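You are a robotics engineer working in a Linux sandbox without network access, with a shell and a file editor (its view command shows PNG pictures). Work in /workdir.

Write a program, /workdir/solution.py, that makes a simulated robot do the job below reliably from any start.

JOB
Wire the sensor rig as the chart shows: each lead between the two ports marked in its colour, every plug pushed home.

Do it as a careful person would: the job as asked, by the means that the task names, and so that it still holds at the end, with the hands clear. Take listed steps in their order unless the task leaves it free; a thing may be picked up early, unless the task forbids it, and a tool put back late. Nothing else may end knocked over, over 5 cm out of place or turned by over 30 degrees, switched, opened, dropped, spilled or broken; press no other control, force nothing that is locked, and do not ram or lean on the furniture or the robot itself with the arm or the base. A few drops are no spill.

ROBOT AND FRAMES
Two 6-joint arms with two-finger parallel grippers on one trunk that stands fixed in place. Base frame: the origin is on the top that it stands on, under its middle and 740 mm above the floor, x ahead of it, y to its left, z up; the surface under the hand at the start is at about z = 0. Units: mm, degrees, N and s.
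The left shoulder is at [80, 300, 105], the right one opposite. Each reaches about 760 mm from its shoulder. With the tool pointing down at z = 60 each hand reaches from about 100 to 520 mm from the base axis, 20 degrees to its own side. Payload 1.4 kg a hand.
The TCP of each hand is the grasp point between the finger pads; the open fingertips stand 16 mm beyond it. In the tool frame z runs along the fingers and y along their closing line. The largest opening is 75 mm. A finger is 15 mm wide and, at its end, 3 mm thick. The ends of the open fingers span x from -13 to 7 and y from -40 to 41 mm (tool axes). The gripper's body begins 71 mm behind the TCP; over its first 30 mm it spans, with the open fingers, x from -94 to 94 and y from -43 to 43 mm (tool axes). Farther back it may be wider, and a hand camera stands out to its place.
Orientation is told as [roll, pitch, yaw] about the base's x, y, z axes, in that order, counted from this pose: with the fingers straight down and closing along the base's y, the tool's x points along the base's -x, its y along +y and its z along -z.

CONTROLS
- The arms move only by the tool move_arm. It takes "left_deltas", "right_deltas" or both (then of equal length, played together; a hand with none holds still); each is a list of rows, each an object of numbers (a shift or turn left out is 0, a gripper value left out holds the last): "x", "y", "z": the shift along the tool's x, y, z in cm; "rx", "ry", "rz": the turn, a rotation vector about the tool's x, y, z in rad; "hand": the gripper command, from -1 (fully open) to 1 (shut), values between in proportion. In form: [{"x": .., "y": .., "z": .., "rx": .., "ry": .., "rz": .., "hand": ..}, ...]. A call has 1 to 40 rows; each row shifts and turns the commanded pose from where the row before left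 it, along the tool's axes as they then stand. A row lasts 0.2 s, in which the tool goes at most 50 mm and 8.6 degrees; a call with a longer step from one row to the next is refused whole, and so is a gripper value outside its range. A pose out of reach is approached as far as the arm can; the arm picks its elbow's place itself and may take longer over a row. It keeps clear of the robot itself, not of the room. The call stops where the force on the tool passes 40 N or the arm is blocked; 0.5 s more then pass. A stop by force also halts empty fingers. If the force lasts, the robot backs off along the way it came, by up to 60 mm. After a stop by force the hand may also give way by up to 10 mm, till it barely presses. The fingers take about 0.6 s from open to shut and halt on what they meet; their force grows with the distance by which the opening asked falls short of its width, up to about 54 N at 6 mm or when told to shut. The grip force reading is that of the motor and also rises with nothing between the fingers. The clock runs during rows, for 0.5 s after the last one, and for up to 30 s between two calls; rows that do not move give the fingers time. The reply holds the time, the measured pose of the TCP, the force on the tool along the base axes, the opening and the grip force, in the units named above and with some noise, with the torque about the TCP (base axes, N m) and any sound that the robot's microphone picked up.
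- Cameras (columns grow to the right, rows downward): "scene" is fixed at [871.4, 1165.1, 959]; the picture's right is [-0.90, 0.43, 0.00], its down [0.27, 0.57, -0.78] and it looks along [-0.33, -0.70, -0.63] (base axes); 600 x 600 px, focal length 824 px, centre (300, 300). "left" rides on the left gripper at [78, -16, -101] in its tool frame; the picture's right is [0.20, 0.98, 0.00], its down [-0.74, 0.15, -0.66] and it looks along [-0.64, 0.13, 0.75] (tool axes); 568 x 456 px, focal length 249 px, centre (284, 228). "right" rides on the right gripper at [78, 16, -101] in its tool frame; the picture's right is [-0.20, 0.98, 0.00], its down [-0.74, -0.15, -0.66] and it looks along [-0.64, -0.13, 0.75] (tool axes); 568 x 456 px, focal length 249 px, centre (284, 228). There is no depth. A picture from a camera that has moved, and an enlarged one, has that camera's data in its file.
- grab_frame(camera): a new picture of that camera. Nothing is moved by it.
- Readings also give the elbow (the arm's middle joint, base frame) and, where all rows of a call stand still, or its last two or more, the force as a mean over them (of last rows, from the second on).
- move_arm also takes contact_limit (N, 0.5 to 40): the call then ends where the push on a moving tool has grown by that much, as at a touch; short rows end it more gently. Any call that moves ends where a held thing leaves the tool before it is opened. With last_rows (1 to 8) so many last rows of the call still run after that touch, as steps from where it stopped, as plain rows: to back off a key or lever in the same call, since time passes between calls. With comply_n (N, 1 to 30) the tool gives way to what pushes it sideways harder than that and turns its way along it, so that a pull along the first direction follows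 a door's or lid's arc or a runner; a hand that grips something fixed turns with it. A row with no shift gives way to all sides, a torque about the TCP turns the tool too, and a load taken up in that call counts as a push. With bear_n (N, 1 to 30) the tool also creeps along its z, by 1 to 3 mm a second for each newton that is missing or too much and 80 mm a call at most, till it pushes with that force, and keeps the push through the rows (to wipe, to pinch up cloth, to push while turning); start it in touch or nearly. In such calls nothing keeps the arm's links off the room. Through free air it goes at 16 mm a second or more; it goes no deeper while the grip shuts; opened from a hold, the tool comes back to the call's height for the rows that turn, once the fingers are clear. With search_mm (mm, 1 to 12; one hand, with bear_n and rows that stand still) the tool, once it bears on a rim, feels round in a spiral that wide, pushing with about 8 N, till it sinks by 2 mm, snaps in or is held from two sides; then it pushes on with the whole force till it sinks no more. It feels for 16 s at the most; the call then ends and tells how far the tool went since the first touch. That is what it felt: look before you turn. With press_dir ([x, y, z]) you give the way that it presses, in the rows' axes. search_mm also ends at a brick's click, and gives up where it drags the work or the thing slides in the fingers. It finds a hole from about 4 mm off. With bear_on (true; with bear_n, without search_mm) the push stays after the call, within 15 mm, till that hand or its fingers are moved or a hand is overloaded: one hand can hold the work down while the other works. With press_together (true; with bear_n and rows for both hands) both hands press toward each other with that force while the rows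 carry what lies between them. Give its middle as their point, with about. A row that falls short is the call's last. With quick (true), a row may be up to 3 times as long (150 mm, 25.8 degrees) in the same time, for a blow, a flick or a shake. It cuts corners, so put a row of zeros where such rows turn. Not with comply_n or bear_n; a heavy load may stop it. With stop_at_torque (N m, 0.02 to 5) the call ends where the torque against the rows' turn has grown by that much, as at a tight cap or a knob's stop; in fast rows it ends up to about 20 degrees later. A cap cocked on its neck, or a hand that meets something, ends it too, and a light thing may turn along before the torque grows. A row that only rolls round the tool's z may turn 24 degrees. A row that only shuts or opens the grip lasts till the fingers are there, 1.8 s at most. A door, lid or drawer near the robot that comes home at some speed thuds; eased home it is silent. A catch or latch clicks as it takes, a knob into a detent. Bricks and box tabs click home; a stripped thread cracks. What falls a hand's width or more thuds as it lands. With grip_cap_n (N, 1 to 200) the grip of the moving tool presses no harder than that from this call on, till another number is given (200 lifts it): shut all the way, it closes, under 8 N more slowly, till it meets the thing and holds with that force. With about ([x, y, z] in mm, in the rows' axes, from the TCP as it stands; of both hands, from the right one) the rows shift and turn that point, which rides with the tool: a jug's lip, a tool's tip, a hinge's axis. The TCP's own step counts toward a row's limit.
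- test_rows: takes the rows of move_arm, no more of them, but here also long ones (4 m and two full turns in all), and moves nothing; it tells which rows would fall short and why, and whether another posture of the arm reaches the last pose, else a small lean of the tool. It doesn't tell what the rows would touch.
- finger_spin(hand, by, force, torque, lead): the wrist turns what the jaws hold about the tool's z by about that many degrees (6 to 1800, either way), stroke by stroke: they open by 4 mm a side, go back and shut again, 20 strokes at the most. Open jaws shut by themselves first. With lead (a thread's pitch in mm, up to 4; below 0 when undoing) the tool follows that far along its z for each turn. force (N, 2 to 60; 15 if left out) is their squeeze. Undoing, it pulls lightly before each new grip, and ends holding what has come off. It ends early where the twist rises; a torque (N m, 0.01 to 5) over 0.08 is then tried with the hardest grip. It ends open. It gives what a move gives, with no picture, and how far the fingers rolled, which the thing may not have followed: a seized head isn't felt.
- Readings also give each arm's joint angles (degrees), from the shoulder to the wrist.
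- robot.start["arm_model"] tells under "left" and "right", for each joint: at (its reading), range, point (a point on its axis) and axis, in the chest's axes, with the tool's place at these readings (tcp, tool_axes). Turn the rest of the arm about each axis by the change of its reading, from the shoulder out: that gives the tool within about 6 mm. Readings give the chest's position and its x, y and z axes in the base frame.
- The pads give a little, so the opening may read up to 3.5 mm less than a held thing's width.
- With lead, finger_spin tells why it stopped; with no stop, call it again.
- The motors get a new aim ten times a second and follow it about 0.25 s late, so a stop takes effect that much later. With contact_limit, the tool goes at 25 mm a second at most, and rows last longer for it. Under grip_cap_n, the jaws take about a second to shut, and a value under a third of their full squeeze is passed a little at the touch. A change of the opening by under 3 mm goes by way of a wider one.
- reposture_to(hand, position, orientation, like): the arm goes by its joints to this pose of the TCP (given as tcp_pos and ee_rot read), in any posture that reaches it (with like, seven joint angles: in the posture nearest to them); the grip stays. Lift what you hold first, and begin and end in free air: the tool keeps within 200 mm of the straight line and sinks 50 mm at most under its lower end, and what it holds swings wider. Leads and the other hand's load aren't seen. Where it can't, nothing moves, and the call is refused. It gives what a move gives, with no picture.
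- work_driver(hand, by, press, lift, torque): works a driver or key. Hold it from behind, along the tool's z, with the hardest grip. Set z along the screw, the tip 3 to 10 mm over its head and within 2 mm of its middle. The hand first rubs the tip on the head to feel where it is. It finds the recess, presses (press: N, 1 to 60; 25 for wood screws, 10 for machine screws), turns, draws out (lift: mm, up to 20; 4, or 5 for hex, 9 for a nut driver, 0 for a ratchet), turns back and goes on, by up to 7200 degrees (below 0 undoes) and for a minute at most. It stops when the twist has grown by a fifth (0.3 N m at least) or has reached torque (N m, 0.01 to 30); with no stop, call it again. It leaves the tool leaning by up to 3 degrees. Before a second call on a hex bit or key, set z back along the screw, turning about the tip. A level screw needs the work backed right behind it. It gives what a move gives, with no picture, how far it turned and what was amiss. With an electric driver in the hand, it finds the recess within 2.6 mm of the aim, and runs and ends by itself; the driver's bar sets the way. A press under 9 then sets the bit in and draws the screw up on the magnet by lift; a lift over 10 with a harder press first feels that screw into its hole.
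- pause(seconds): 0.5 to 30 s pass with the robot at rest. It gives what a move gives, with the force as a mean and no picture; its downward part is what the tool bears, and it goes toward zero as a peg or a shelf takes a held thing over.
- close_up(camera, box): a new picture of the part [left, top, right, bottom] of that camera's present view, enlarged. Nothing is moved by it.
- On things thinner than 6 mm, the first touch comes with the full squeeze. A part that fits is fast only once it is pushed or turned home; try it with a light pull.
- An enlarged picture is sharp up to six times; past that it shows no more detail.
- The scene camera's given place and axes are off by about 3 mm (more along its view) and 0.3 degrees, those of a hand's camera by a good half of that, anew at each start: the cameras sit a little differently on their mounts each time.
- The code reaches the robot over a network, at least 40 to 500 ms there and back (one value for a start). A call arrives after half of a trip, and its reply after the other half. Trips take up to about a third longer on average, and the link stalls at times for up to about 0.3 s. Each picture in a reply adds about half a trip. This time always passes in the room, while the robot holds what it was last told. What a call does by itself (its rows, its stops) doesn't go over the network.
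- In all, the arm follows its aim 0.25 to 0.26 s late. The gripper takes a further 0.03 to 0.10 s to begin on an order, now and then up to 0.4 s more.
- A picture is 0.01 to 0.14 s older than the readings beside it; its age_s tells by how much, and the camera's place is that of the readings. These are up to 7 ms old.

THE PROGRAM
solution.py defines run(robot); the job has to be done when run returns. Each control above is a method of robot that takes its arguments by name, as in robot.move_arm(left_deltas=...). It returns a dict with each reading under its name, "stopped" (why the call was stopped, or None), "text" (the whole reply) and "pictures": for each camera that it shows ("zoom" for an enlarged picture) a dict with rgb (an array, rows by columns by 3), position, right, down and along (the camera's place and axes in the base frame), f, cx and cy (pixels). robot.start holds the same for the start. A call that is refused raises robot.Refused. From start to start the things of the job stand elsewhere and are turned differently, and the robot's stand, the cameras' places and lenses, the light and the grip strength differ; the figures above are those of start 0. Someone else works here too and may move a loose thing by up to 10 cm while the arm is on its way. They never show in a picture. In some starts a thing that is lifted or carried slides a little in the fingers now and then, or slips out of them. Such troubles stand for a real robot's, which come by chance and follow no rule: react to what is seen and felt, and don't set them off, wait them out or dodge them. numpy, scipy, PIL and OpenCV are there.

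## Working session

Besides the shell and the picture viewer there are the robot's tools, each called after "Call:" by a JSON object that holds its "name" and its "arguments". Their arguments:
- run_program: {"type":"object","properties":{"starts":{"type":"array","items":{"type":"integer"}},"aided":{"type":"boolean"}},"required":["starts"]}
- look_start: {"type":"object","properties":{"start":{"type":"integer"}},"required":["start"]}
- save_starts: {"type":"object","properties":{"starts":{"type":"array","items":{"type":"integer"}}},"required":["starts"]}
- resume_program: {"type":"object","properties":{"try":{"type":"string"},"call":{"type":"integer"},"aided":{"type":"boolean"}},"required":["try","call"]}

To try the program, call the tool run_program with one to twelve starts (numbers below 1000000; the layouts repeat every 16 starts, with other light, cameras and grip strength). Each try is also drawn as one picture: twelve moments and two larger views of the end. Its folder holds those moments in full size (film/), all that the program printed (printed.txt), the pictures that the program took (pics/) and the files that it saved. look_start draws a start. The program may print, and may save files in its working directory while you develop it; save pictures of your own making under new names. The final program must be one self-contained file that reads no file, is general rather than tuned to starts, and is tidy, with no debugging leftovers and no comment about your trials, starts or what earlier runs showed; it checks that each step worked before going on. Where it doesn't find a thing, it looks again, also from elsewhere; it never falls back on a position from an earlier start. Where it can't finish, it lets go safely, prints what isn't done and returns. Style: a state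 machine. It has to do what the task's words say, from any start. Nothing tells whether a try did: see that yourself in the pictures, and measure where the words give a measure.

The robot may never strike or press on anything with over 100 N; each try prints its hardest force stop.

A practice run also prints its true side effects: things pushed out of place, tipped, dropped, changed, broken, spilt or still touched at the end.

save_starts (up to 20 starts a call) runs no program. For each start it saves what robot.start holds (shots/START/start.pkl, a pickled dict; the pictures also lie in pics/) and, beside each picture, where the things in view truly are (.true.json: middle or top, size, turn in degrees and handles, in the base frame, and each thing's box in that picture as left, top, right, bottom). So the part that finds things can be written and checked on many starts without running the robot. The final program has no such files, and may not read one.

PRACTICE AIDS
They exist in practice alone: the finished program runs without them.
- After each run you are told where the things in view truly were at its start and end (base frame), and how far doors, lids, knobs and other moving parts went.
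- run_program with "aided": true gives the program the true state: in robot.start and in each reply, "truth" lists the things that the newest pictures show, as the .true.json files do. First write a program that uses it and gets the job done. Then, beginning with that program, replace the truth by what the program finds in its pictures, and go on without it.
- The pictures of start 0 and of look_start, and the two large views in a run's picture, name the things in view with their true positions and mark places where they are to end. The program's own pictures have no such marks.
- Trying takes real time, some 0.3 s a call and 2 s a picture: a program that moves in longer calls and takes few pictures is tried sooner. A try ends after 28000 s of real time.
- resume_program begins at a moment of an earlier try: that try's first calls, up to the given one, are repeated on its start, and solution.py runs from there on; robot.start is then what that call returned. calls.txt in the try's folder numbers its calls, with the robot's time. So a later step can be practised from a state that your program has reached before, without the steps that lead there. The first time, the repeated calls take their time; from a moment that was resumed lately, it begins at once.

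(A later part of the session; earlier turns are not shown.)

```bash
cd /workdir; wc -l src/*.py dev/dbg.py; cat src/1_base.py; cat src/2_view.py
```

```text
  152 src/1_base.py
  252 src/2_view.py
  302 src/3_plug.py
  297 src/4_arm.py
  213 src/5_plan.py
  489 src/6_job.py
  114 dev/dbg.py
 1819 total
"""Wire the sensor rig as its chart shows.

The left arm does the work; the right one is parked out of its way.  The arm first
finds the rig and calibrates itself on the rig's ports.  It then takes each plug
from the table, turns it upright in a light grip against a side wall of the rig,
lines it up over its port and pushes until it snaps home.

Lengths are in mm, angles in degrees, forces in N.  Unless said otherwise, places
are in the rig's frame: origin on the table under the rig's middle, x along the
rows of ports, y toward the data logger, z up.
"""
from collections import namedtuple
from functools import cached_property
from itertools import product

import cv2
import numpy as np
from scipy.optimize import least_squares
from scipy.spatial.transform import Rotation

# ------------------------------------------------------------------ the parts

# A kind of plug: the body's width and thickness, the length of the metal tip,
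# and the size of the white rim round the port that takes it.
Kind = namedtuple("Kind", "width thickness tip rim")
USB = Kind(17.0, 10.0, 9.0, (6.5, 14.0))
SYNC = Kind(11.0, 11.0, 14.0, (5.4, 5.4))
POWER = Kind(12.0, 12.0, 10.0, (7.4, 7.4))
JACK = Kind(14.0, 14.0, 30.0, (8.3, 8.3))
BODY = 30.0
SLEEVE = 10.0

TOP = 40.0
PORTS = np.array([(x, 45.0, TOP) for x in (-120, -72, -24, 24, 72, 120)]
                 + [(x, -49.0, TOP) for x in (-132, -84, -24, 24, 84, 132)])
PORT_KINDS = [USB, SYNC, POWER, USB, JACK, SYNC, USB, SYNC, POWER, JACK, USB, SYNC]

# The rig's blocks as (lowest corner, highest corner).
LOGGER = np.array([(-149, 25, 0), (149, 89, TOP)])
CAMERA_A = np.array([(-153, -91, 0), (-63, -33, TOP)])
AMPLIFIER = np.array([(-45, -91, 0), (45, -33, TOP)])
CAMERA_B = np.array([(63, -91, 0), (153, -33, TOP)])
PLATE = np.array([(-175, -100, 0), (175, 100, 8.0)])
BLOCKS = (LOGGER, CAMERA_A, AMPLIFIER, CAMERA_B, PLATE)

# The chart is a view of the rig from above, drawn on a sheet that leans back.
CHART_PORTS = PORTS * [1.2, 1.2, 0.0]
CHART_LEAN = 60.0
CHART_HALF = np.array([212.0, 156.0])
CHART_GUESS = np.array([0.0, 260.0, 0.0, 0.0, 0.0])

# Each paint as (hue, tolerance of the hue, least saturation).
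PAINTS = {"red": (5, 11, 0.60), "orange": (23, 6.5, 0.70), "yellow": (47, 7, 0.66),
          "green": (122, 30, 0.38), "blue": (223, 18, 0.42), "purple": (273, 22, 0.36),
          "teal": (182, 18, 0.40)}
LEAD_COLOURS = ("red", "orange", "yellow", "green", "blue", "purple")
BARE = 1
LABELS = {colour: BARE + 1 + i for i, colour in enumerate(LEAD_COLOURS)}
# In a map of a paint, the value of pixels that tell nothing either way.
UNSURE = 0.5
WOOD = np.array([1.0, 0.82, 0.545])

UP = np.array([0.0, 0.0, 1.0])


# ------------------------------------------------------------------- geometry

def unit(v):
    v = np.asarray(v, float)
    return v / np.linalg.norm(v, axis=-1, keepdims=True)


def wrap(angle):
    return (angle + 180.0) % 360.0 - 180.0


def azimuth(v):
    return np.degrees(np.arctan2(v[..., 1], v[..., 0]))


def heading(angle):
    a = np.radians(angle)
    return np.stack([np.cos(a), np.sin(a), np.zeros_like(a)], -1)


def euler(order, *angles):
    angles = np.stack(np.broadcast_arrays(*angles), -1).astype(float)
    turns = Rotation.from_euler(order, angles.reshape(-1, len(order)), degrees=True)
    return turns.as_matrix().reshape(angles.shape[:-1] + (3, 3))


def turn_vector(R):
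    return Rotation.from_matrix(R).as_rotvec()


def frame(R=np.eye(3), p=(0.0, 0.0, 0.0)):
    """The 4 x 4 pose (or a stack of them) with these axes and this origin."""
    R, p = np.asarray(R, float), np.asarray(p, float)
    T = np.zeros(np.broadcast_shapes(R.shape[:-2], p.shape[:-1]) + (4, 4))
    T[..., :3, :3], T[..., :3, 3], T[..., 3, 3] = R, p, 1.0
    return T


def nudge(x):
    """The pose for a shift x[:3] and a rotation vector x[3:]."""
    return frame(Rotation.from_rotvec(x[3:6], degrees=True).as_matrix(), x[:3])


def shifted(T, by):
    return frame(T[..., :3, :3], T[..., :3, 3] + by)


def placed(R, point, target):
    """The pose with axes R that brings its own `point` to `target`."""
    return frame(R, target - R @ np.asarray(point, float))


def apply(T, points):
    return np.asarray(points, float) @ T[:3, :3].T + T[:3, 3]


def invert(T):
    return np.linalg.inv(T)


def between(A, B, shares):
    """Poses on the straight way from A to B."""
    spin = turn_vector(A[:3, :3].T @ B[:3, :3])
    R = A[:3, :3] @ Rotation.from_rotvec(np.outer(shares, spin)).as_matrix()
    return frame(R, A[:3, 3] + np.outer(shares, B[:3, 3] - A[:3, 3]))


def separation(A, B):
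    """The distance and the angle between two poses."""
    cosine = (np.sum(A[:3, :3] * B[:3, :3]) - 1) / 2
    return np.linalg.norm(A[:3, 3] - B[:3, 3]), np.degrees(np.arccos(np.clip(cosine, -1, 1)))


def tool_axes(facing, tilt, roll=0.0):
    """Fingers down, the camera's side toward the azimuth `facing` and lifted by `tilt`."""
    return euler("ZXY", facing, roll, -np.asarray(tilt, float)) @ np.diag([1.0, -1.0, -1.0])


def box_distance(points, box):
    beyond = np.maximum(box[0] - points, points - box[1])
    return np.linalg.norm(np.maximum(beyond, 0), axis=-1) + np.minimum(beyond.max(-1), 0)


def corners(box):
    return np.array(list(product(*box.T)))


# ------------------------------------------------------------------- pictures

class View:
    """A picture and the pose of its camera."""

    def __init__(self, rgb, pose, focal, centre):
        self.rgb, self.pose, self.focal, self.centre = rgb, pose, focal, np.asarray(centre, float)
        self.size = np.array(rgb.shape[1::-1])

    @cached_property
    def shades(self):
        return self.rgb.astype(np.float32)

    @cached_property
    def labels(self):
        """For each pixel BARE, a lead colour's label, or 0 where it is neither."""
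        labels = BARE * wood_mask(self.rgb).astype(np.uint8)
        for colour, label in LABELS.items():
            labels[cv2.morphologyEx(paint_mask(self.rgb, colour), cv2.MORPH_OPEN, np.ones((2, 2))) > 0] = label
        return labels

    def labels_at(self, points, spread):
        """The highest label within about `spread` of each point; 0 outside the picture."""
        seen = self.shows(points)
        if not seen.any():
            return np.zeros(seen.shape, np.uint8)
        size = 1 + 2 * int(spread * np.median(self.scale(points[seen])))
        columns, rows = np.moveaxis(np.round(self.project(points) * seen[..., None]).astype(int), -1, 0)
        return cv2.dilate(self.labels, np.ones((size, size), np.uint8))[rows, columns] * seen

    def moved(self, pose):
        return View(self.rgb, pose, self.focal, self.centre)

    def local(self, points):
        return (np.asarray(points, float) - self.pose[:3, 3]) @ self.pose[:3, :3]

    def project(self, points):
        p = self.local(points)
        return self.centre + self.focal * p[..., :2] / np.maximum(p[..., 2:], 1.0)

    def scale(self, points):
        """Pixels to the millimetre at these points."""
        return self.focal / np.maximum(self.local(points)[..., 2], 1.0)

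    def shows(self, points, margin=0.0):
        u = self.project(points)
        inside = np.all((u >= margin) & (u <= self.size - 1 - margin), -1)
        return inside & (self.local(points)[..., 2] > 1.0)

    def rays(self, pixels):
        u = (np.asarray(pixels, float) - self.centre) / self.focal
        return np.concatenate([u, np.ones_like(u[..., :1])], -1) @ self.pose[:3, :3].T

    def on_level(self, pixels, height):
        rays, origin = self.rays(pixels), self.pose[:3, 3]
        return origin + rays * ((height - origin[2]) / np.minimum(rays[..., 2:], -1e-3))

    def flat(self, plane, half, step, image=None):
        """The picture as it lies on the x-y plane of the pose `plane`, and the grid there."""
        xs, ys = (np.arange(-h, h + step / 2, step) for h in half)
        grid = apply(plane, np.stack([*np.meshgrid(xs, ys), np.zeros((len(ys), len(xs)))], -1))
        image = self.rgb if image is None else image
        blur = 0.4 * step * self.scale(plane[:3, 3])
        if 0.6 < blur < 10:
            image = cv2.GaussianBlur(image, (0, 0), blur)
        return cv2.remap(image, self.project(grid).astype(np.float32), None, cv2.INTER_LINEAR), grid


def camera_pose(picture):
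    axes = np.array([picture["right"], picture["down"], picture["along"]], float).T
    return frame(Rotation.from_matrix(axes).as_matrix(), picture["position"])


def hsv(rgb):
    return cv2.split(cv2.cvtColor(rgb.astype(np.float32) / 255, cv2.COLOR_RGB2HSV))


def wood_mask(rgb):
    hue, saturation, value = hsv(rgb)
    return (abs(hue - 36) < 14) & (abs(saturation - 0.47) < 0.2) & (abs(value - 0.6) < 0.38)


def white_balance(rgb):
    """Gains that take a camera's colour cast off the wooden table."""
    wood = wood_mask(rgb)
    if wood.mean() < 0.03:
        return np.ones(3)
    gains = WOOD / np.median(rgb[wood] / rgb[wood][:, :1], 0)
    return gains / gains.max()


def paint_mask(rgb, colour, leeway=0.0):
    middle, tolerance, least = PAINTS[colour]
    hue, saturation, value = hsv(rgb)
    mask = (abs(wrap(hue - middle)) < tolerance + leeway) & (saturation > least) & (saturation * value > 0.06)
    return mask.astype(np.uint8)


def paint_map(rgb, colour, leeway=0.0):
    """The paint as 1 and the rest as 0, but UNSURE where it is too dark to tell."""
    return np.where(paint_mask(rgb, colour, leeway), 1, UNSURE * (rgb.max(2) < 22)).astype(np.float32)


def peaks(image, least, apart):
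    """Sub-pixel places (column, row) and heights of an image's peaks, highest first."""
    tallest = cv2.dilate(image, np.ones((2 * apart + 1,) * 2, np.uint8))
    rows, cols = np.nonzero(((image >= tallest) & (image > least))[1:-1, 1:-1])
    found = []
    for r, c in sorted(zip(rows + 1, cols + 1), key=lambda at: -image[at]):
        if all(max(abs(c - u[0]), abs(r - u[1])) > apart for u, _ in found):
            shift = [0.5 * (a - b) / min(a + b - 2 * m, -1e-6)
                     for a, m, b in (image[r, c - 1:c + 2], image[r - 1:r + 2, c])]
            found.append((np.array([c, r]) + shift, float(image[r, c])))
    return found


def at_pixels(image, pixels):
    pixels = np.asarray(pixels, np.float32)
    rows = pixels.reshape(len(pixels) if pixels.ndim > 2 else 1, -1, 2)
    values = cv2.remap(np.asarray(image, np.float32), rows, None, cv2.INTER_LINEAR)
    return values.reshape(pixels.shape[:-1] + image.shape[2:])


# ---------------------------------------------------------- the rig, the chart

def rig_guesses(view):
    """Rough poses of the rig, from its red amplifier and its teal camera beside it."""
    image, grid = view.flat(frame(p=(300, 200, TOP / 2)), (600, 600), 4.0)
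    middles = {}
    for colour in ("red", "teal"):
        mask = cv2.morphologyEx(paint_mask(image, colour), cv2.MORPH_CLOSE, np.ones((3, 3)))
        mask = cv2.morphologyEx(mask, cv2.MORPH_OPEN, np.ones((5, 5)))
        _, _, stats, centres = cv2.connectedComponentsWithStats(mask)
        middles[colour] = [at_pixels(grid, c) for c, s in zip(centres[1:], stats[1:])
                           if 2000 < 16 * s[4] < 16000]
    for red, teal in product(middles["red"], middles["teal"]):
        if 75 < np.linalg.norm(teal - red) < 145:
            between_them = (AMPLIFIER.mean(0) + CAMERA_B.mean(0)) / 2
            yield placed(euler("Z", azimuth(teal - red)), between_them, (red + teal) / 2)


def port_patterns(kind, step, blur):
    """What a port looks like from above: a hole, black or glaring, in a thin white rim."""
    half = np.array(kind.rim) / 2
    x, y = np.meshgrid(*(np.arange(-n, n + 1) * step for n in np.round((half + 2.0) / step)))
    outside = np.maximum(abs(x) - half[0], abs(y) - half[1]) if kind is USB else np.hypot(x, y) - half[0]
    width = np.hypot(0.3, blur)
    rim = 0.2 / width * np.exp(-0.5 * (outside / width) ** 2)
    return [(rim + depth * np.tanh(outside / width)).astype(np.float32) for depth in (0.1, -0.08)]


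def port_sightings(view, port, reach):
    """Places near where the port should be that look like it, each with its likeness."""
    step, kind = 0.25, PORT_KINDS[port]
    if not view.shows(PORTS[port], -reach * view.scale(PORTS[port])):
        return []
    patterns = port_patterns(kind, step, 0.7 / view.scale(PORTS[port]))
    half = (np.array(patterns[0].shape[::-1]) - 1) / 2 * step + reach
    image, _ = view.flat(frame(p=PORTS[port]), half, step, view.rgb.min(2))
    likeness = np.max([cv2.matchTemplate(image.astype(np.float32), pattern, cv2.TM_CCOEFF_NORMED)
                       for pattern in patterns], 0)
    return [(PORTS[port] + [*(u * step - reach), 0], score) for u, score in peaks(likeness, 0.5, 8)[:3]]


def find_ports(view, reach):
    """The pixels of those ports that agree on one small shift, turn and scale of the rig."""
    seen = [(port, place, score) for port in range(len(PORTS))
            for place, score in port_sightings(view, port, reach)]
    if len(seen) < 3:
        return {}
    ports, places, scores = (np.array(column) for column in zip(*seen))
    model, found = PORTS[ports, :2] @ [1, 1j], places[:, :2] @ [1, 1j]
    slack, best, best_score = 1.0 + 0.12 * reach, {}, 0.0
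    for a, b in product(range(len(seen)), repeat=2):
        if ports[a] >= ports[b]:
            continue
        factor = (found[b] - found[a]) / (model[b] - model[a])
        misses = abs(found[a] + factor * (model - model[a]) - found)
        agreeing = {ports[i]: i for i in np.argsort(scores) if misses[i] < slack}
        score = sum(scores[i] - 0.3 * misses[i] / slack for i in agreeing.values())
        if abs(factor - 1) < 0.15 and len(agreeing) >= 3 and score > best_score:
            best, best_score = agreeing, score
    return {int(port): view.project(places[i]) for port, i in best.items()}


def refit_camera(view, pixels, freedom=20.0):
    """The view with its camera moved so that the ports fall on their pixels."""
    points, seen = PORTS[list(pixels)], np.array(list(pixels.values()))

    def misses(x):
        off = (view.moved(view.pose @ nudge(x)).project(points) - seen) / view.scale(points)[:, None]
        return np.r_[off.ravel() / 0.3, x[:3] / freedom, x[3:] / (0.1 * freedom)]

    return view.moved(view.pose @ nudge(least_squares(misses, np.zeros(6), loss="soft_l1").x))


def chart_pose(x):
    """The pose of the sheet's middle for its x, y, azimuth and a change of lean and height."""
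    x, y, facing, lean, rise = np.moveaxis(np.asarray(x, float), -1, 0)
    height = CHART_HALF[1] * np.sin(np.radians(CHART_LEAN + lean)) + rise
    return frame(euler("ZX", facing, CHART_LEAN + lean), np.stack([x, y, height], -1))


def chart_marks(view):
    """The pixels of round, coloured marks in white rims that stand behind the rig."""
    image, grid = view.flat(chart_pose(CHART_GUESS), CHART_HALF + (230, 60), 1.0)
    whiteness = image.min(2).astype(np.float32)
    ring = heading(np.arange(0, 360, 15))[:, :2]
    marks = []
    for colour in LEAD_COLOURS:
        mask = cv2.morphologyEx(paint_mask(image, colour), cv2.MORPH_CLOSE, np.ones((2, 2)))
        depth = cv2.GaussianBlur(cv2.distanceTransform(mask, cv2.DIST_L2, 5), (0, 0), 1.0)
        for u, radius in peaks(depth, 2.4, 8)[:80]:
            profile = at_pixels(whiteness, u + np.arange(radius, 2.2 * radius + 2, 0.5)[:, None, None] * ring)
            if radius < 9 and np.percentile(profile.max(0), 20) - at_pixels(whiteness, u) > 25:
                marks.append(view.project(at_pixels(grid, u)))
    return np.array(marks)


def find_chart(view):
    """The pose of the sheet whose drawn ports fall on the marks in the view, or None."""
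    marks = chart_marks(view)
    if len(marks) < 7:
        return None

    def offsets(x):
        sheets = chart_pose(x)
        points = CHART_PORTS @ np.swapaxes(sheets[..., :3, :3], -1, -2) + sheets[..., None, :3, 3]
        every = (view.project(points)[..., None, :] - marks) / view.scale(points)[..., None, None]
        nearest = np.argmin(np.sum(every ** 2, -1), -1)
        return np.take_along_axis(every, nearest[..., None, None], -2)[..., 0, :]

    trials = CHART_GUESS + np.array(list(product(range(-210, 211, 10), range(-60, 81, 10), range(-24, 25, 6), [0], [0])))
    scores = np.minimum(np.linalg.norm(offsets(trials), axis=-1), 20).sum(-1)
    fits = [least_squares(lambda x: np.r_[offsets(x).ravel(), x[3:] / 3], trial, loss="arctan", f_scale=5.0, max_nfev=20)
            for trial in trials[np.argsort(scores)[:6]]]
    best = min(fits, key=lambda fit: fit.cost).x
    return chart_pose(best) if np.sum(np.linalg.norm(offsets(best), axis=-1) < 3.0) >= 8 else None


def read_chart(view, sheet):
    """The two ports that are marked in each colour, or None if the view doesn't show them all."""
    wiring = {}
    for port, place in enumerate(apply(sheet, CHART_PORTS)):
        patch, _ = view.flat(frame(sheet[:3, :3], place), (2, 2), 0.5)
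        hue, saturation, value = (part.item() for part in hsv(patch.mean((0, 1), keepdims=True)))
        miss, colour = min((abs(wrap(hue - PAINTS[c][0])) / PAINTS[c][1], c) for c in LEAD_COLOURS)
        if miss > 1.3 or saturation < 0.6 * PAINTS[colour][2] or value < 0.2:
            return None
        wiring.setdefault(colour, []).append(port)
    paired = all(len(ports) == 2 and PORT_KINDS[ports[0]] is PORT_KINDS[ports[1]] for ports in wiring.values())
    return wiring if paired else None
```

```bash
cd /workdir; cat src/3_plug.py
```

```text
# ---------------------------------------------------------- plugs in pictures
# A plug's pose has its origin in the body's middle, x toward the tip, y across the width.

Fit = namedtuple("Fit", "pose quality")

# The place between the pads where a plug is taken, in the tool's frame.
PINCH = np.array([-4.0, 0.0, 11.0])
FINGERTIP = np.array([(-13.0, 0.0, 16.0), (7.0, 0.0, 16.0)])
# Points on a plug's axis before and behind its body: only the cable's end shows the paint.
BEYOND_ENDS = np.array([[(end * x, 0.0, 0.0) for x in range(18, 29, 2)] for end in (1, -1)])


def plug_parts(kind):
    """Points whose convex hulls are the body, the cable's sleeve and the metal tip."""
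    def ring(x, radius):
        return heading(np.arange(0, 360, 15.0))[:, [2, 0, 1]] * radius + [x, 0, 0]

    ends, metal = (BODY / 2, BODY / 2 + kind.tip), np.array(kind.rim) / 2 - 1
    if kind is USB:
        ball = unit([v for v in product((0, 1, 2), repeat=3) if max(v) == 2])
        corner = np.array([BODY, kind.width, kind.thickness]) / 2 - 1.9 + 1.7 * ball
        body = np.vstack([corner * signs for signs in product((-1, 1), repeat=3)])
        tip = np.array(list(product(ends, (-metal[1], metal[1]), (-metal[0], metal[0]))))
    else:
        body = np.vstack([ring(end * (BODY / 2 - 0.1 - inset), kind.width / 2 - 0.75 + inset)
                          for end in (-1, 1) for inset in (0, 0.6)])
        tip = np.vstack([ring(x, metal[0]) for x in ends])
    return body, np.vstack([ring(-BODY / 2, 3.6), ring(-BODY / 2 - SLEEVE, 2.3)]), tip


PARTS = {kind: plug_parts(kind) for kind in (USB, SYNC, POWER, JACK)}


def tip_of(kind):
    return np.array([BODY / 2 + kind.tip, 0.0, 0.0])


def seated(port, spin=0.0):
    """The pose of a plug that is home in its port."""
    return frame(euler("ZY", spin, 90.0), PORTS[port] + UP * BODY / 2)


def plug_angle(held):
    """How far a held plug points from the fingers' direction toward the camera's side."""
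    return float(np.degrees(np.arctan2(held[0, 0], held[2, 0])))


def overhang(held):
    """How far a held plug's body stands out beyond the fingertips."""
    return BODY / 2 - apply(invert(held), FINGERTIP)[:, 0].max()


def outline(view, pose, kind):
    """Points of the plug's model on the paint's outline, and the outward directions in the picture."""
    hulls = []
    for part in PARTS[kind]:
        pixels = view.project(apply(pose, part)).astype(np.float32)
        order = cv2.convexHull(pixels, returnPoints=False)[:, 0]
        hulls.append((part[np.r_[order, order[0]]], pixels[np.r_[order, order[0]]]))
    if apply(invert(pose), view.pose[:3, 3])[0] < BODY / 2:
        hulls.pop()
    scale, points, normals = view.scale(pose[:3, 3]), [], []
    for loop, pixels in hulls[:2]:
        sides = np.diff(pixels, axis=0)
        walked = np.r_[0, np.cumsum(np.linalg.norm(sides, axis=1) + 1e-6)]
        marks = np.arange(0, walked[-1], 1.3 * scale)
        side = np.searchsorted(walked, marks, "right") - 1
        share = ((marks - walked[side]) / np.diff(walked)[side])[:, None]
        free = np.array([all(cv2.pointPolygonTest(other, place, True) < -0.8 * scale
                             for _, other in hulls if other is not pixels)
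                         for place in (pixels[side] + share * sides[side]).tolist()])
        points.append((loop[side] + share * (loop[side + 1] - loop[side]))[free])
        normals.append(unit(sides[side][:, ::-1] * [1, -1] + 1e-9)[free])
    return np.vstack(points), np.vstack(normals)


def edge_offsets(view, mask, pixels, normals, reach):
    """How far along each normal the paint ends, in pixels; NaN where it doesn't within reach."""
    reach, band = int(np.ceil(reach)), 4
    steps = np.arange(-reach - band, reach + band + 1)
    lines = pixels[:, None] + steps[None, :, None] * normals[:, None]
    total = np.cumsum(at_pixels(mask, lines), 1)
    drop = (2 * total[:, band:-band] - total[:, :-2 * band] - total[:, 2 * band:]) / band
    best = np.argmax(drop - 0.2 * abs(steps[band:-band]) / reach, 1)
    change = np.sum(np.diff(at_pixels(view.shades, lines), axis=1) ** 2, -1)
    middles = steps[:-1] + 0.5
    offsets = steps[band + best] + 0.5
    for _ in range(2):
        weights = change * np.exp(-0.5 * ((middles - offsets[:, None]) / 1.5) ** 2) + 1e-9
        offsets = weights @ middles / weights.sum(1)
    return np.where(drop[np.arange(len(best)), best] > 0.6, offsets, np.nan)


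def fit_outline(view, mask, kind, expected, spread, start=(0, 0, 0, 0, 0, 0)):
    """Fit the plug's outline to the paint, with its pose within about `spread` of `expected`."""
    x, quality = np.array(start, float), 0.0
    for reach in (4.0, 2.5, 1.2, 0.7):
        pose = expected @ nudge(x)
        if not view.shows(pose[:3, 3]) or view.local(pose[:3, 3])[2] < 60:
            return Fit(pose, 0.0)
        points, normals = outline(view, pose, kind)
        scale, pixels = view.scale(pose[:3, 3]), view.project(apply(pose, points))
        offsets = edge_offsets(view, mask, pixels, normals, max(reach * scale, 2))
        found = np.isfinite(offsets)
        if found.sum() < 12:
            return Fit(pose, 0.0)
        hidden = ~found & (at_pixels(mask, pixels) == UNSURE)
        levels, noise = (np.sum(pixels * normals, 1) + offsets)[found], max(0.14 * reach * scale, 0.7)

        def misses(y):
            off = np.sum(view.project(apply(expected @ nudge(y), points[found])) * normals[found], 1) - levels
            return np.r_[np.sign(off) * np.sqrt(np.log1p((off / noise) ** 2)), 2.5 * y / spread]

        result = least_squares(misses, x, x_scale=[1, 1, 1, 4, 3, 3], max_nfev=8, ftol=1e-3)
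        x, quality = result.x, np.sum(abs(result.fun[:-6]) < 1.4) / (len(points) - 0.6 * hidden.sum())
    pose = expected @ nudge(x)
    ahead, behind = at_pixels(mask, view.project(apply(pose, BEYOND_ENDS))).mean(1)
    return Fit(pose, quality * (1.0 if behind > ahead + 0.1 else 0.5))


def hull_mask(view, points, grow=0):
    """The pixels that the convex hull of these points covers."""
    mask = np.zeros(view.rgb.shape[:2], np.uint8)
    ahead = points[view.local(points)[:, 2] > 20]
    if len(ahead) > 2:
        hull = cv2.convexHull(np.clip(view.project(ahead), -2e4, 2e4).astype(np.int32))
        cv2.fillConvexPoly(mask, hull, 1)
        if grow >= 1:
            cv2.polylines(mask, [hull], True, 1, 2 * int(grow))
    return mask > 0


def support(points):
    """The height of the table or the rig under these points."""
    heights = np.zeros(np.shape(points)[:-1])
    for low, high in BLOCKS:
        over = np.all((points[..., :2] > low[:2]) & (points[..., :2] < high[:2]), -1)
        heights = np.maximum(heights, over * high[2])
    return heights


def resting_places(view, pixel, lift):
    """Where a thing seen at this pixel may be, if its middle is `lift` above what it lies on."""
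    low = view.on_level(pixel, min(support(view.on_level(pixel, lift)), PLATE[1, 2]) + lift)
    on_top = view.on_level(pixel, TOP + lift)
    sight = np.linspace(on_top, low, 12)
    if support(on_top) < TOP:
        return [low]
    return [on_top] if np.any(sight[:, 2] < support(sight)) else [low, on_top]


def lowered(view, pose, kind):
    """The pose moved along the line of sight to the nearest place where the plug rests on something."""
    shares = np.arange(-0.3, 0.12, 0.002)
    shifts = shares[:, None] * (pose[:3, 3] - view.pose[:3, 3])
    points = apply(pose, np.vstack([part[::3] for part in PARTS[kind]])) + shifts[:, None]
    sunk = np.max([-points[..., 2]] + [-1.5 - box_distance(points, block) for block in BLOCKS[:-1]]
                  + [-box_distance(points, PLATE)], 0).max(-1) > 0
    landings = np.nonzero(sunk[1:] & ~sunk[:-1])[0]
    return shifted(pose, shifts[landings[np.argmin(abs(shares[landings]))]]) if len(landings) else pose


def thick_spots(view, mask, kind):
    """Places where the paint is as thick as a plug's body, the most plug-like first."""
    mask = cv2.morphologyEx((mask > UNSURE).astype(np.uint8), cv2.MORPH_CLOSE, np.ones((2, 2), np.uint8))
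    depth = cv2.GaussianBlur(cv2.distanceTransform(mask, cv2.DIST_L2, 5), (0, 0), 1.0)
    spots = []
    for pixel, radius in peaks(depth, 1.4, 3):
        place = resting_places(view, pixel, kind.thickness / 2)[0]
        radius = (radius + 0.2) / view.scale(place)
        if 2.9 < radius < 1.1 * kind.width and all(np.linalg.norm(place - p) > 22 for _, p in spots):
            spots.append((abs(np.log(radius / (0.45 * kind.width))), place))
    return [place for _, place in sorted(spots, key=lambda spot: spot[0])]


def lying_poses(view, mask, kind, near):
    """The best poses for a plug that lies flat near this place, one for each way round."""
    image, grid = view.flat(frame(p=near), (48, 48), 1.0, mask.astype(np.float32))
    x, y = np.meshgrid(*[np.arange(-30.0, 31.0)] * 2)
    ranked = []
    for facing in np.arange(0, 360, 10.0):
        along, across = np.moveaxis(np.stack([x, y], -1) @ euler("Z", facing)[:2, :2], -1, 0)
        outside = np.maximum(abs(along) - BODY / 2, abs(across) - kind.width / 2)
        sleeve = (abs(along + BODY / 2 + SLEEVE / 2) <= SLEEVE / 2 + 2) & (abs(across) < 3.5)
        pattern = np.where(sleeve | (outside < 0), 1.0, -0.7 * ((outside > 1.5) & (outside < 8)))
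        scores = cv2.matchTemplate(image, pattern.astype(np.float32), cv2.TM_CCORR)
        _, score, _, (column, row) = cv2.minMaxLoc(scores)
        ranked.append((score, facing, grid[row + 30, column + 30]))
    ranked.sort(key=lambda entry: -entry[0])
    reverse = next(entry for entry in ranked if abs(wrap(entry[1] - ranked[0][1])) > 120)
    return [frame(euler("Z", facing), middle) for _, facing, place in (ranked[0], reverse)
            for middle in resting_places(view, view.project(place), kind.thickness / 2)]


def fit_loose_plug(view, mask, kind, near):
    """The pose of a loose plug near this place: lying flat, or else on its edge or leaning."""
    def best(*fits):
        return max(fits, key=lambda fit: fit.quality)

    flat, rolls = lying_poses(view, mask, kind, near), 1.0 if kind is USB else 0.01
    spread = np.array([30, 30, 1.2, 5 * rolls, 3, 30])
    fit = best(*(fit_outline(view, mask, kind, pose, spread) for pose in flat))
    if kind is USB and fit.quality < 0.85:
        edge = frame(euler("X", 90.0), UP * (kind.width - kind.thickness) / 2)
        fit = best(fit, *(fit_outline(view, mask, kind, pose @ edge, spread[[0, 2, 1, 3, 5, 4]]) for pose in flat))
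    if fit.quality < 0.75:
        spread = np.array([30, 30, 20, 80 * rolls, 40, 30])
        leans = [(0, 35), (0, -35)] + [(45, 0), (-45, 0)] * (kind is USB)
        other = best(*(fit_outline(view, mask, kind, pose, spread, [0, 0, 0, roll, pitch, 0])
                       for pose in flat for roll, pitch in leans))
        if other.quality > fit.quality + 0.1:
            return Fit(lowered(view, other.pose, kind), other.quality)
    return fit


def clutter(view, plug, kind):
    """Points of cables and of other plugs close beside this plug."""
    mask = view.labels > BARE
    for part in (*PARTS[kind], BEYOND_ENDS[1] - [8, 0, 0]):
        mask &= ~hull_mask(view, apply(plug, part), (1.5 + 3 * (len(part) < 8)) * view.scale(plug[:3, 3]))
    image, grid = view.flat(frame(p=plug[:3, 3]), (44, 44), 2.0, mask.astype(np.float32))
    return grid[image > 0.5]


def contrast(view, direction, blur):
    """How sharply the picture changes along this direction, from 0 to 1."""
    shades = cv2.GaussianBlur(np.log(view.shades + 10), (0, 0), blur)
    slope = sum(cv2.Sobel(shades, cv2.CV_32F, *order) * part / 8 for order, part in zip(((1, 0), (0, 1)), direction))
    step = 2.5 * blur * np.linalg.norm(slope, axis=-1)
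    return step / (step + 0.3)


def plug_edges(kind, on_edge):
    """Edges of a plug that is seen from its z side, as rows of points.

    Each end of a part gives its near and its far rim; then come the parts' flanks.
    """
    order = slice(None, None, -1 if on_edge else 1)
    body = np.array([kind.width, kind.thickness])[order] / 2 - 0.4
    metal = np.array(kind.rim[::-1])[order] / 2 - 1
    end, tip, flat = BODY / 2 - 0.4, BODY / 2 + kind.tip, kind is USB

    def rims(x, half, across, flat):
        across = np.array(across)
        rise = half[1] * (1.0 if flat else np.sqrt(1 - across ** 2))
        return [np.stack(np.broadcast_arrays(x, half[0] * across, side * rise), -1) for side in (1, -1)]

    def flanks(xs, halves, rise):
        return [np.linspace(*np.c_[xs, np.multiply(side, halves), [side * rise * flat] * 2], 6) for side in (-1, 1)]

    middle, sides = np.linspace(-0.6, 0.7, 6), np.outer((-1, 1), np.array([0.55, 0.65, 0.75]) + 0.17 * flat).ravel()
    ends = (rims(tip - 0.2, metal * (1.0 if flat else 0.5), middle, flat) + rims(end, body, sides, flat)
            + rims(-end, body, (-0.7, -0.6, 0.6, 0.68, 0.76, 0.84), flat) + rims(-end, body, middle, flat)
            + rims(-BODY / 2 - SLEEVE, (2.4, 2.4), middle, False))
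    return np.array(ends + flanks((tip - 2, tip - 0.5 * kind.tip), [metal[0]] * 2, metal[1])
                    + flanks((13, 8), [body[0] + 0.3] * 2, body[1] - 1.3) + flanks((-19, -24), (3.1, 2.4), 0)
                    + [np.linspace((-12, 0, body[1]), (10, 0, body[1]), 6)])


def fit_held_plug(view, mask, kind, tool, expected, spread):
    """The held plug's pose in the tool's frame, from the edges of its parts.

    It may differ from the expected pose by about `spread`: in its angle, and with its tip across
    the line of sight, along it and toward a finger.  The quality is how much of it shows the paint.
    """
    on_edge = abs(expected[1, 1]) < 0.7
    roll = frame(euler("X", 90.0 * on_edge))
    expected, camera = expected @ invert(roll), apply(invert(tool), view.pose[:3, 3])
    edges = plug_edges(kind, on_edge) * [1, 1, np.sign(apply(invert(expected), camera)[2])]
    middle, ahead = view.project(apply(tool @ expected, [(0, 0, 0), (5, 0, 0)]))
    along, scale = unit(ahead - middle), view.scale(apply(tool, PINCH))
    nose = np.array([BODY / 2, 0, 0])
    sight = unit(apply(expected, nose) - camera)
    moves = np.array([unit(np.cross([0, 1, 0], sight)), sight, [0, 1, 0]])

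    def poses_of(x):
        return placed(euler("Y", x[:, 0]) @ expected[:3, :3], nose, apply(expected, nose) + x[:, 1:] @ moves)

    def judge(x, blur):
        poses = poses_of(x)
        world = tool @ poses
        pixels = view.project(np.einsum("nij,kmj->knmi", world[:, :3, :3], edges, optimize=True) + world[:, None, :3, 3])
        before = np.sum((camera - poses[:, :3, 3]) * poses[:, :3, 0], -1)[:, None, None]
        tip, front, rear = (np.where(shows, pixels[far], pixels[far - 1]) for shows, far in (
            (before > tip_of(kind)[0], 1), (before > BODY / 2, 3), (before < -BODY / 2, 5)))
        ends, sides = contrast(view, along, blur), contrast(view, along[::-1] * [1, -1], blur)
        soft, step = cv2.GaussianBlur(mask, (0, 0), blur), 2 * blur * along
        terms = [(10, ends, tip), (10, ends, front), (8, ends, rear), (8, ends, pixels[6]), (10, ends, pixels[8]),
                 (8, soft, front - step), (-8, soft, front + step), (4, soft, rear + step), (-4, soft, rear - step),
                 (6, soft, pixels[16])] + [(5, sides, flank) for flank in pixels[10:16]]
        strays = np.c_[x[:, 0], ((poses - expected) @ [*tip_of(kind), 1])[:, :3] @ moves.T] / spread
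        return (sum(weight * at_pixels(image, places).mean(-1) for weight, image, places in terms)
                - 0.5 * np.sum(strays ** 2, -1)), at_pixels(mask, pixels[16]).mean(-1)

    random = np.random.default_rng(0)
    x = random.normal(size=(8000, 4)) * (1.2 * spread + np.array([0, 1, 1, 0]) * spread[0] * kind.tip / 90)
    for blur, kept in ((1.0, 150), (0.6, 80), (0.35, 40), (0.22, 25), (0.16, 15)):
        scores, paint = judge(x, max(blur * scale, 0.8))
        best = np.argsort(-scores)[:kept]
        pose, quality = poses_of(x[best[:10]].mean(0, keepdims=True))[0], paint[best[0]]
        x = x[random.choice(best, 2500)] + random.normal(size=(2500, 4)) * blur * [3, 0.6, 2.5, 0.5]
    return Fit(pose @ roll, quality)
```

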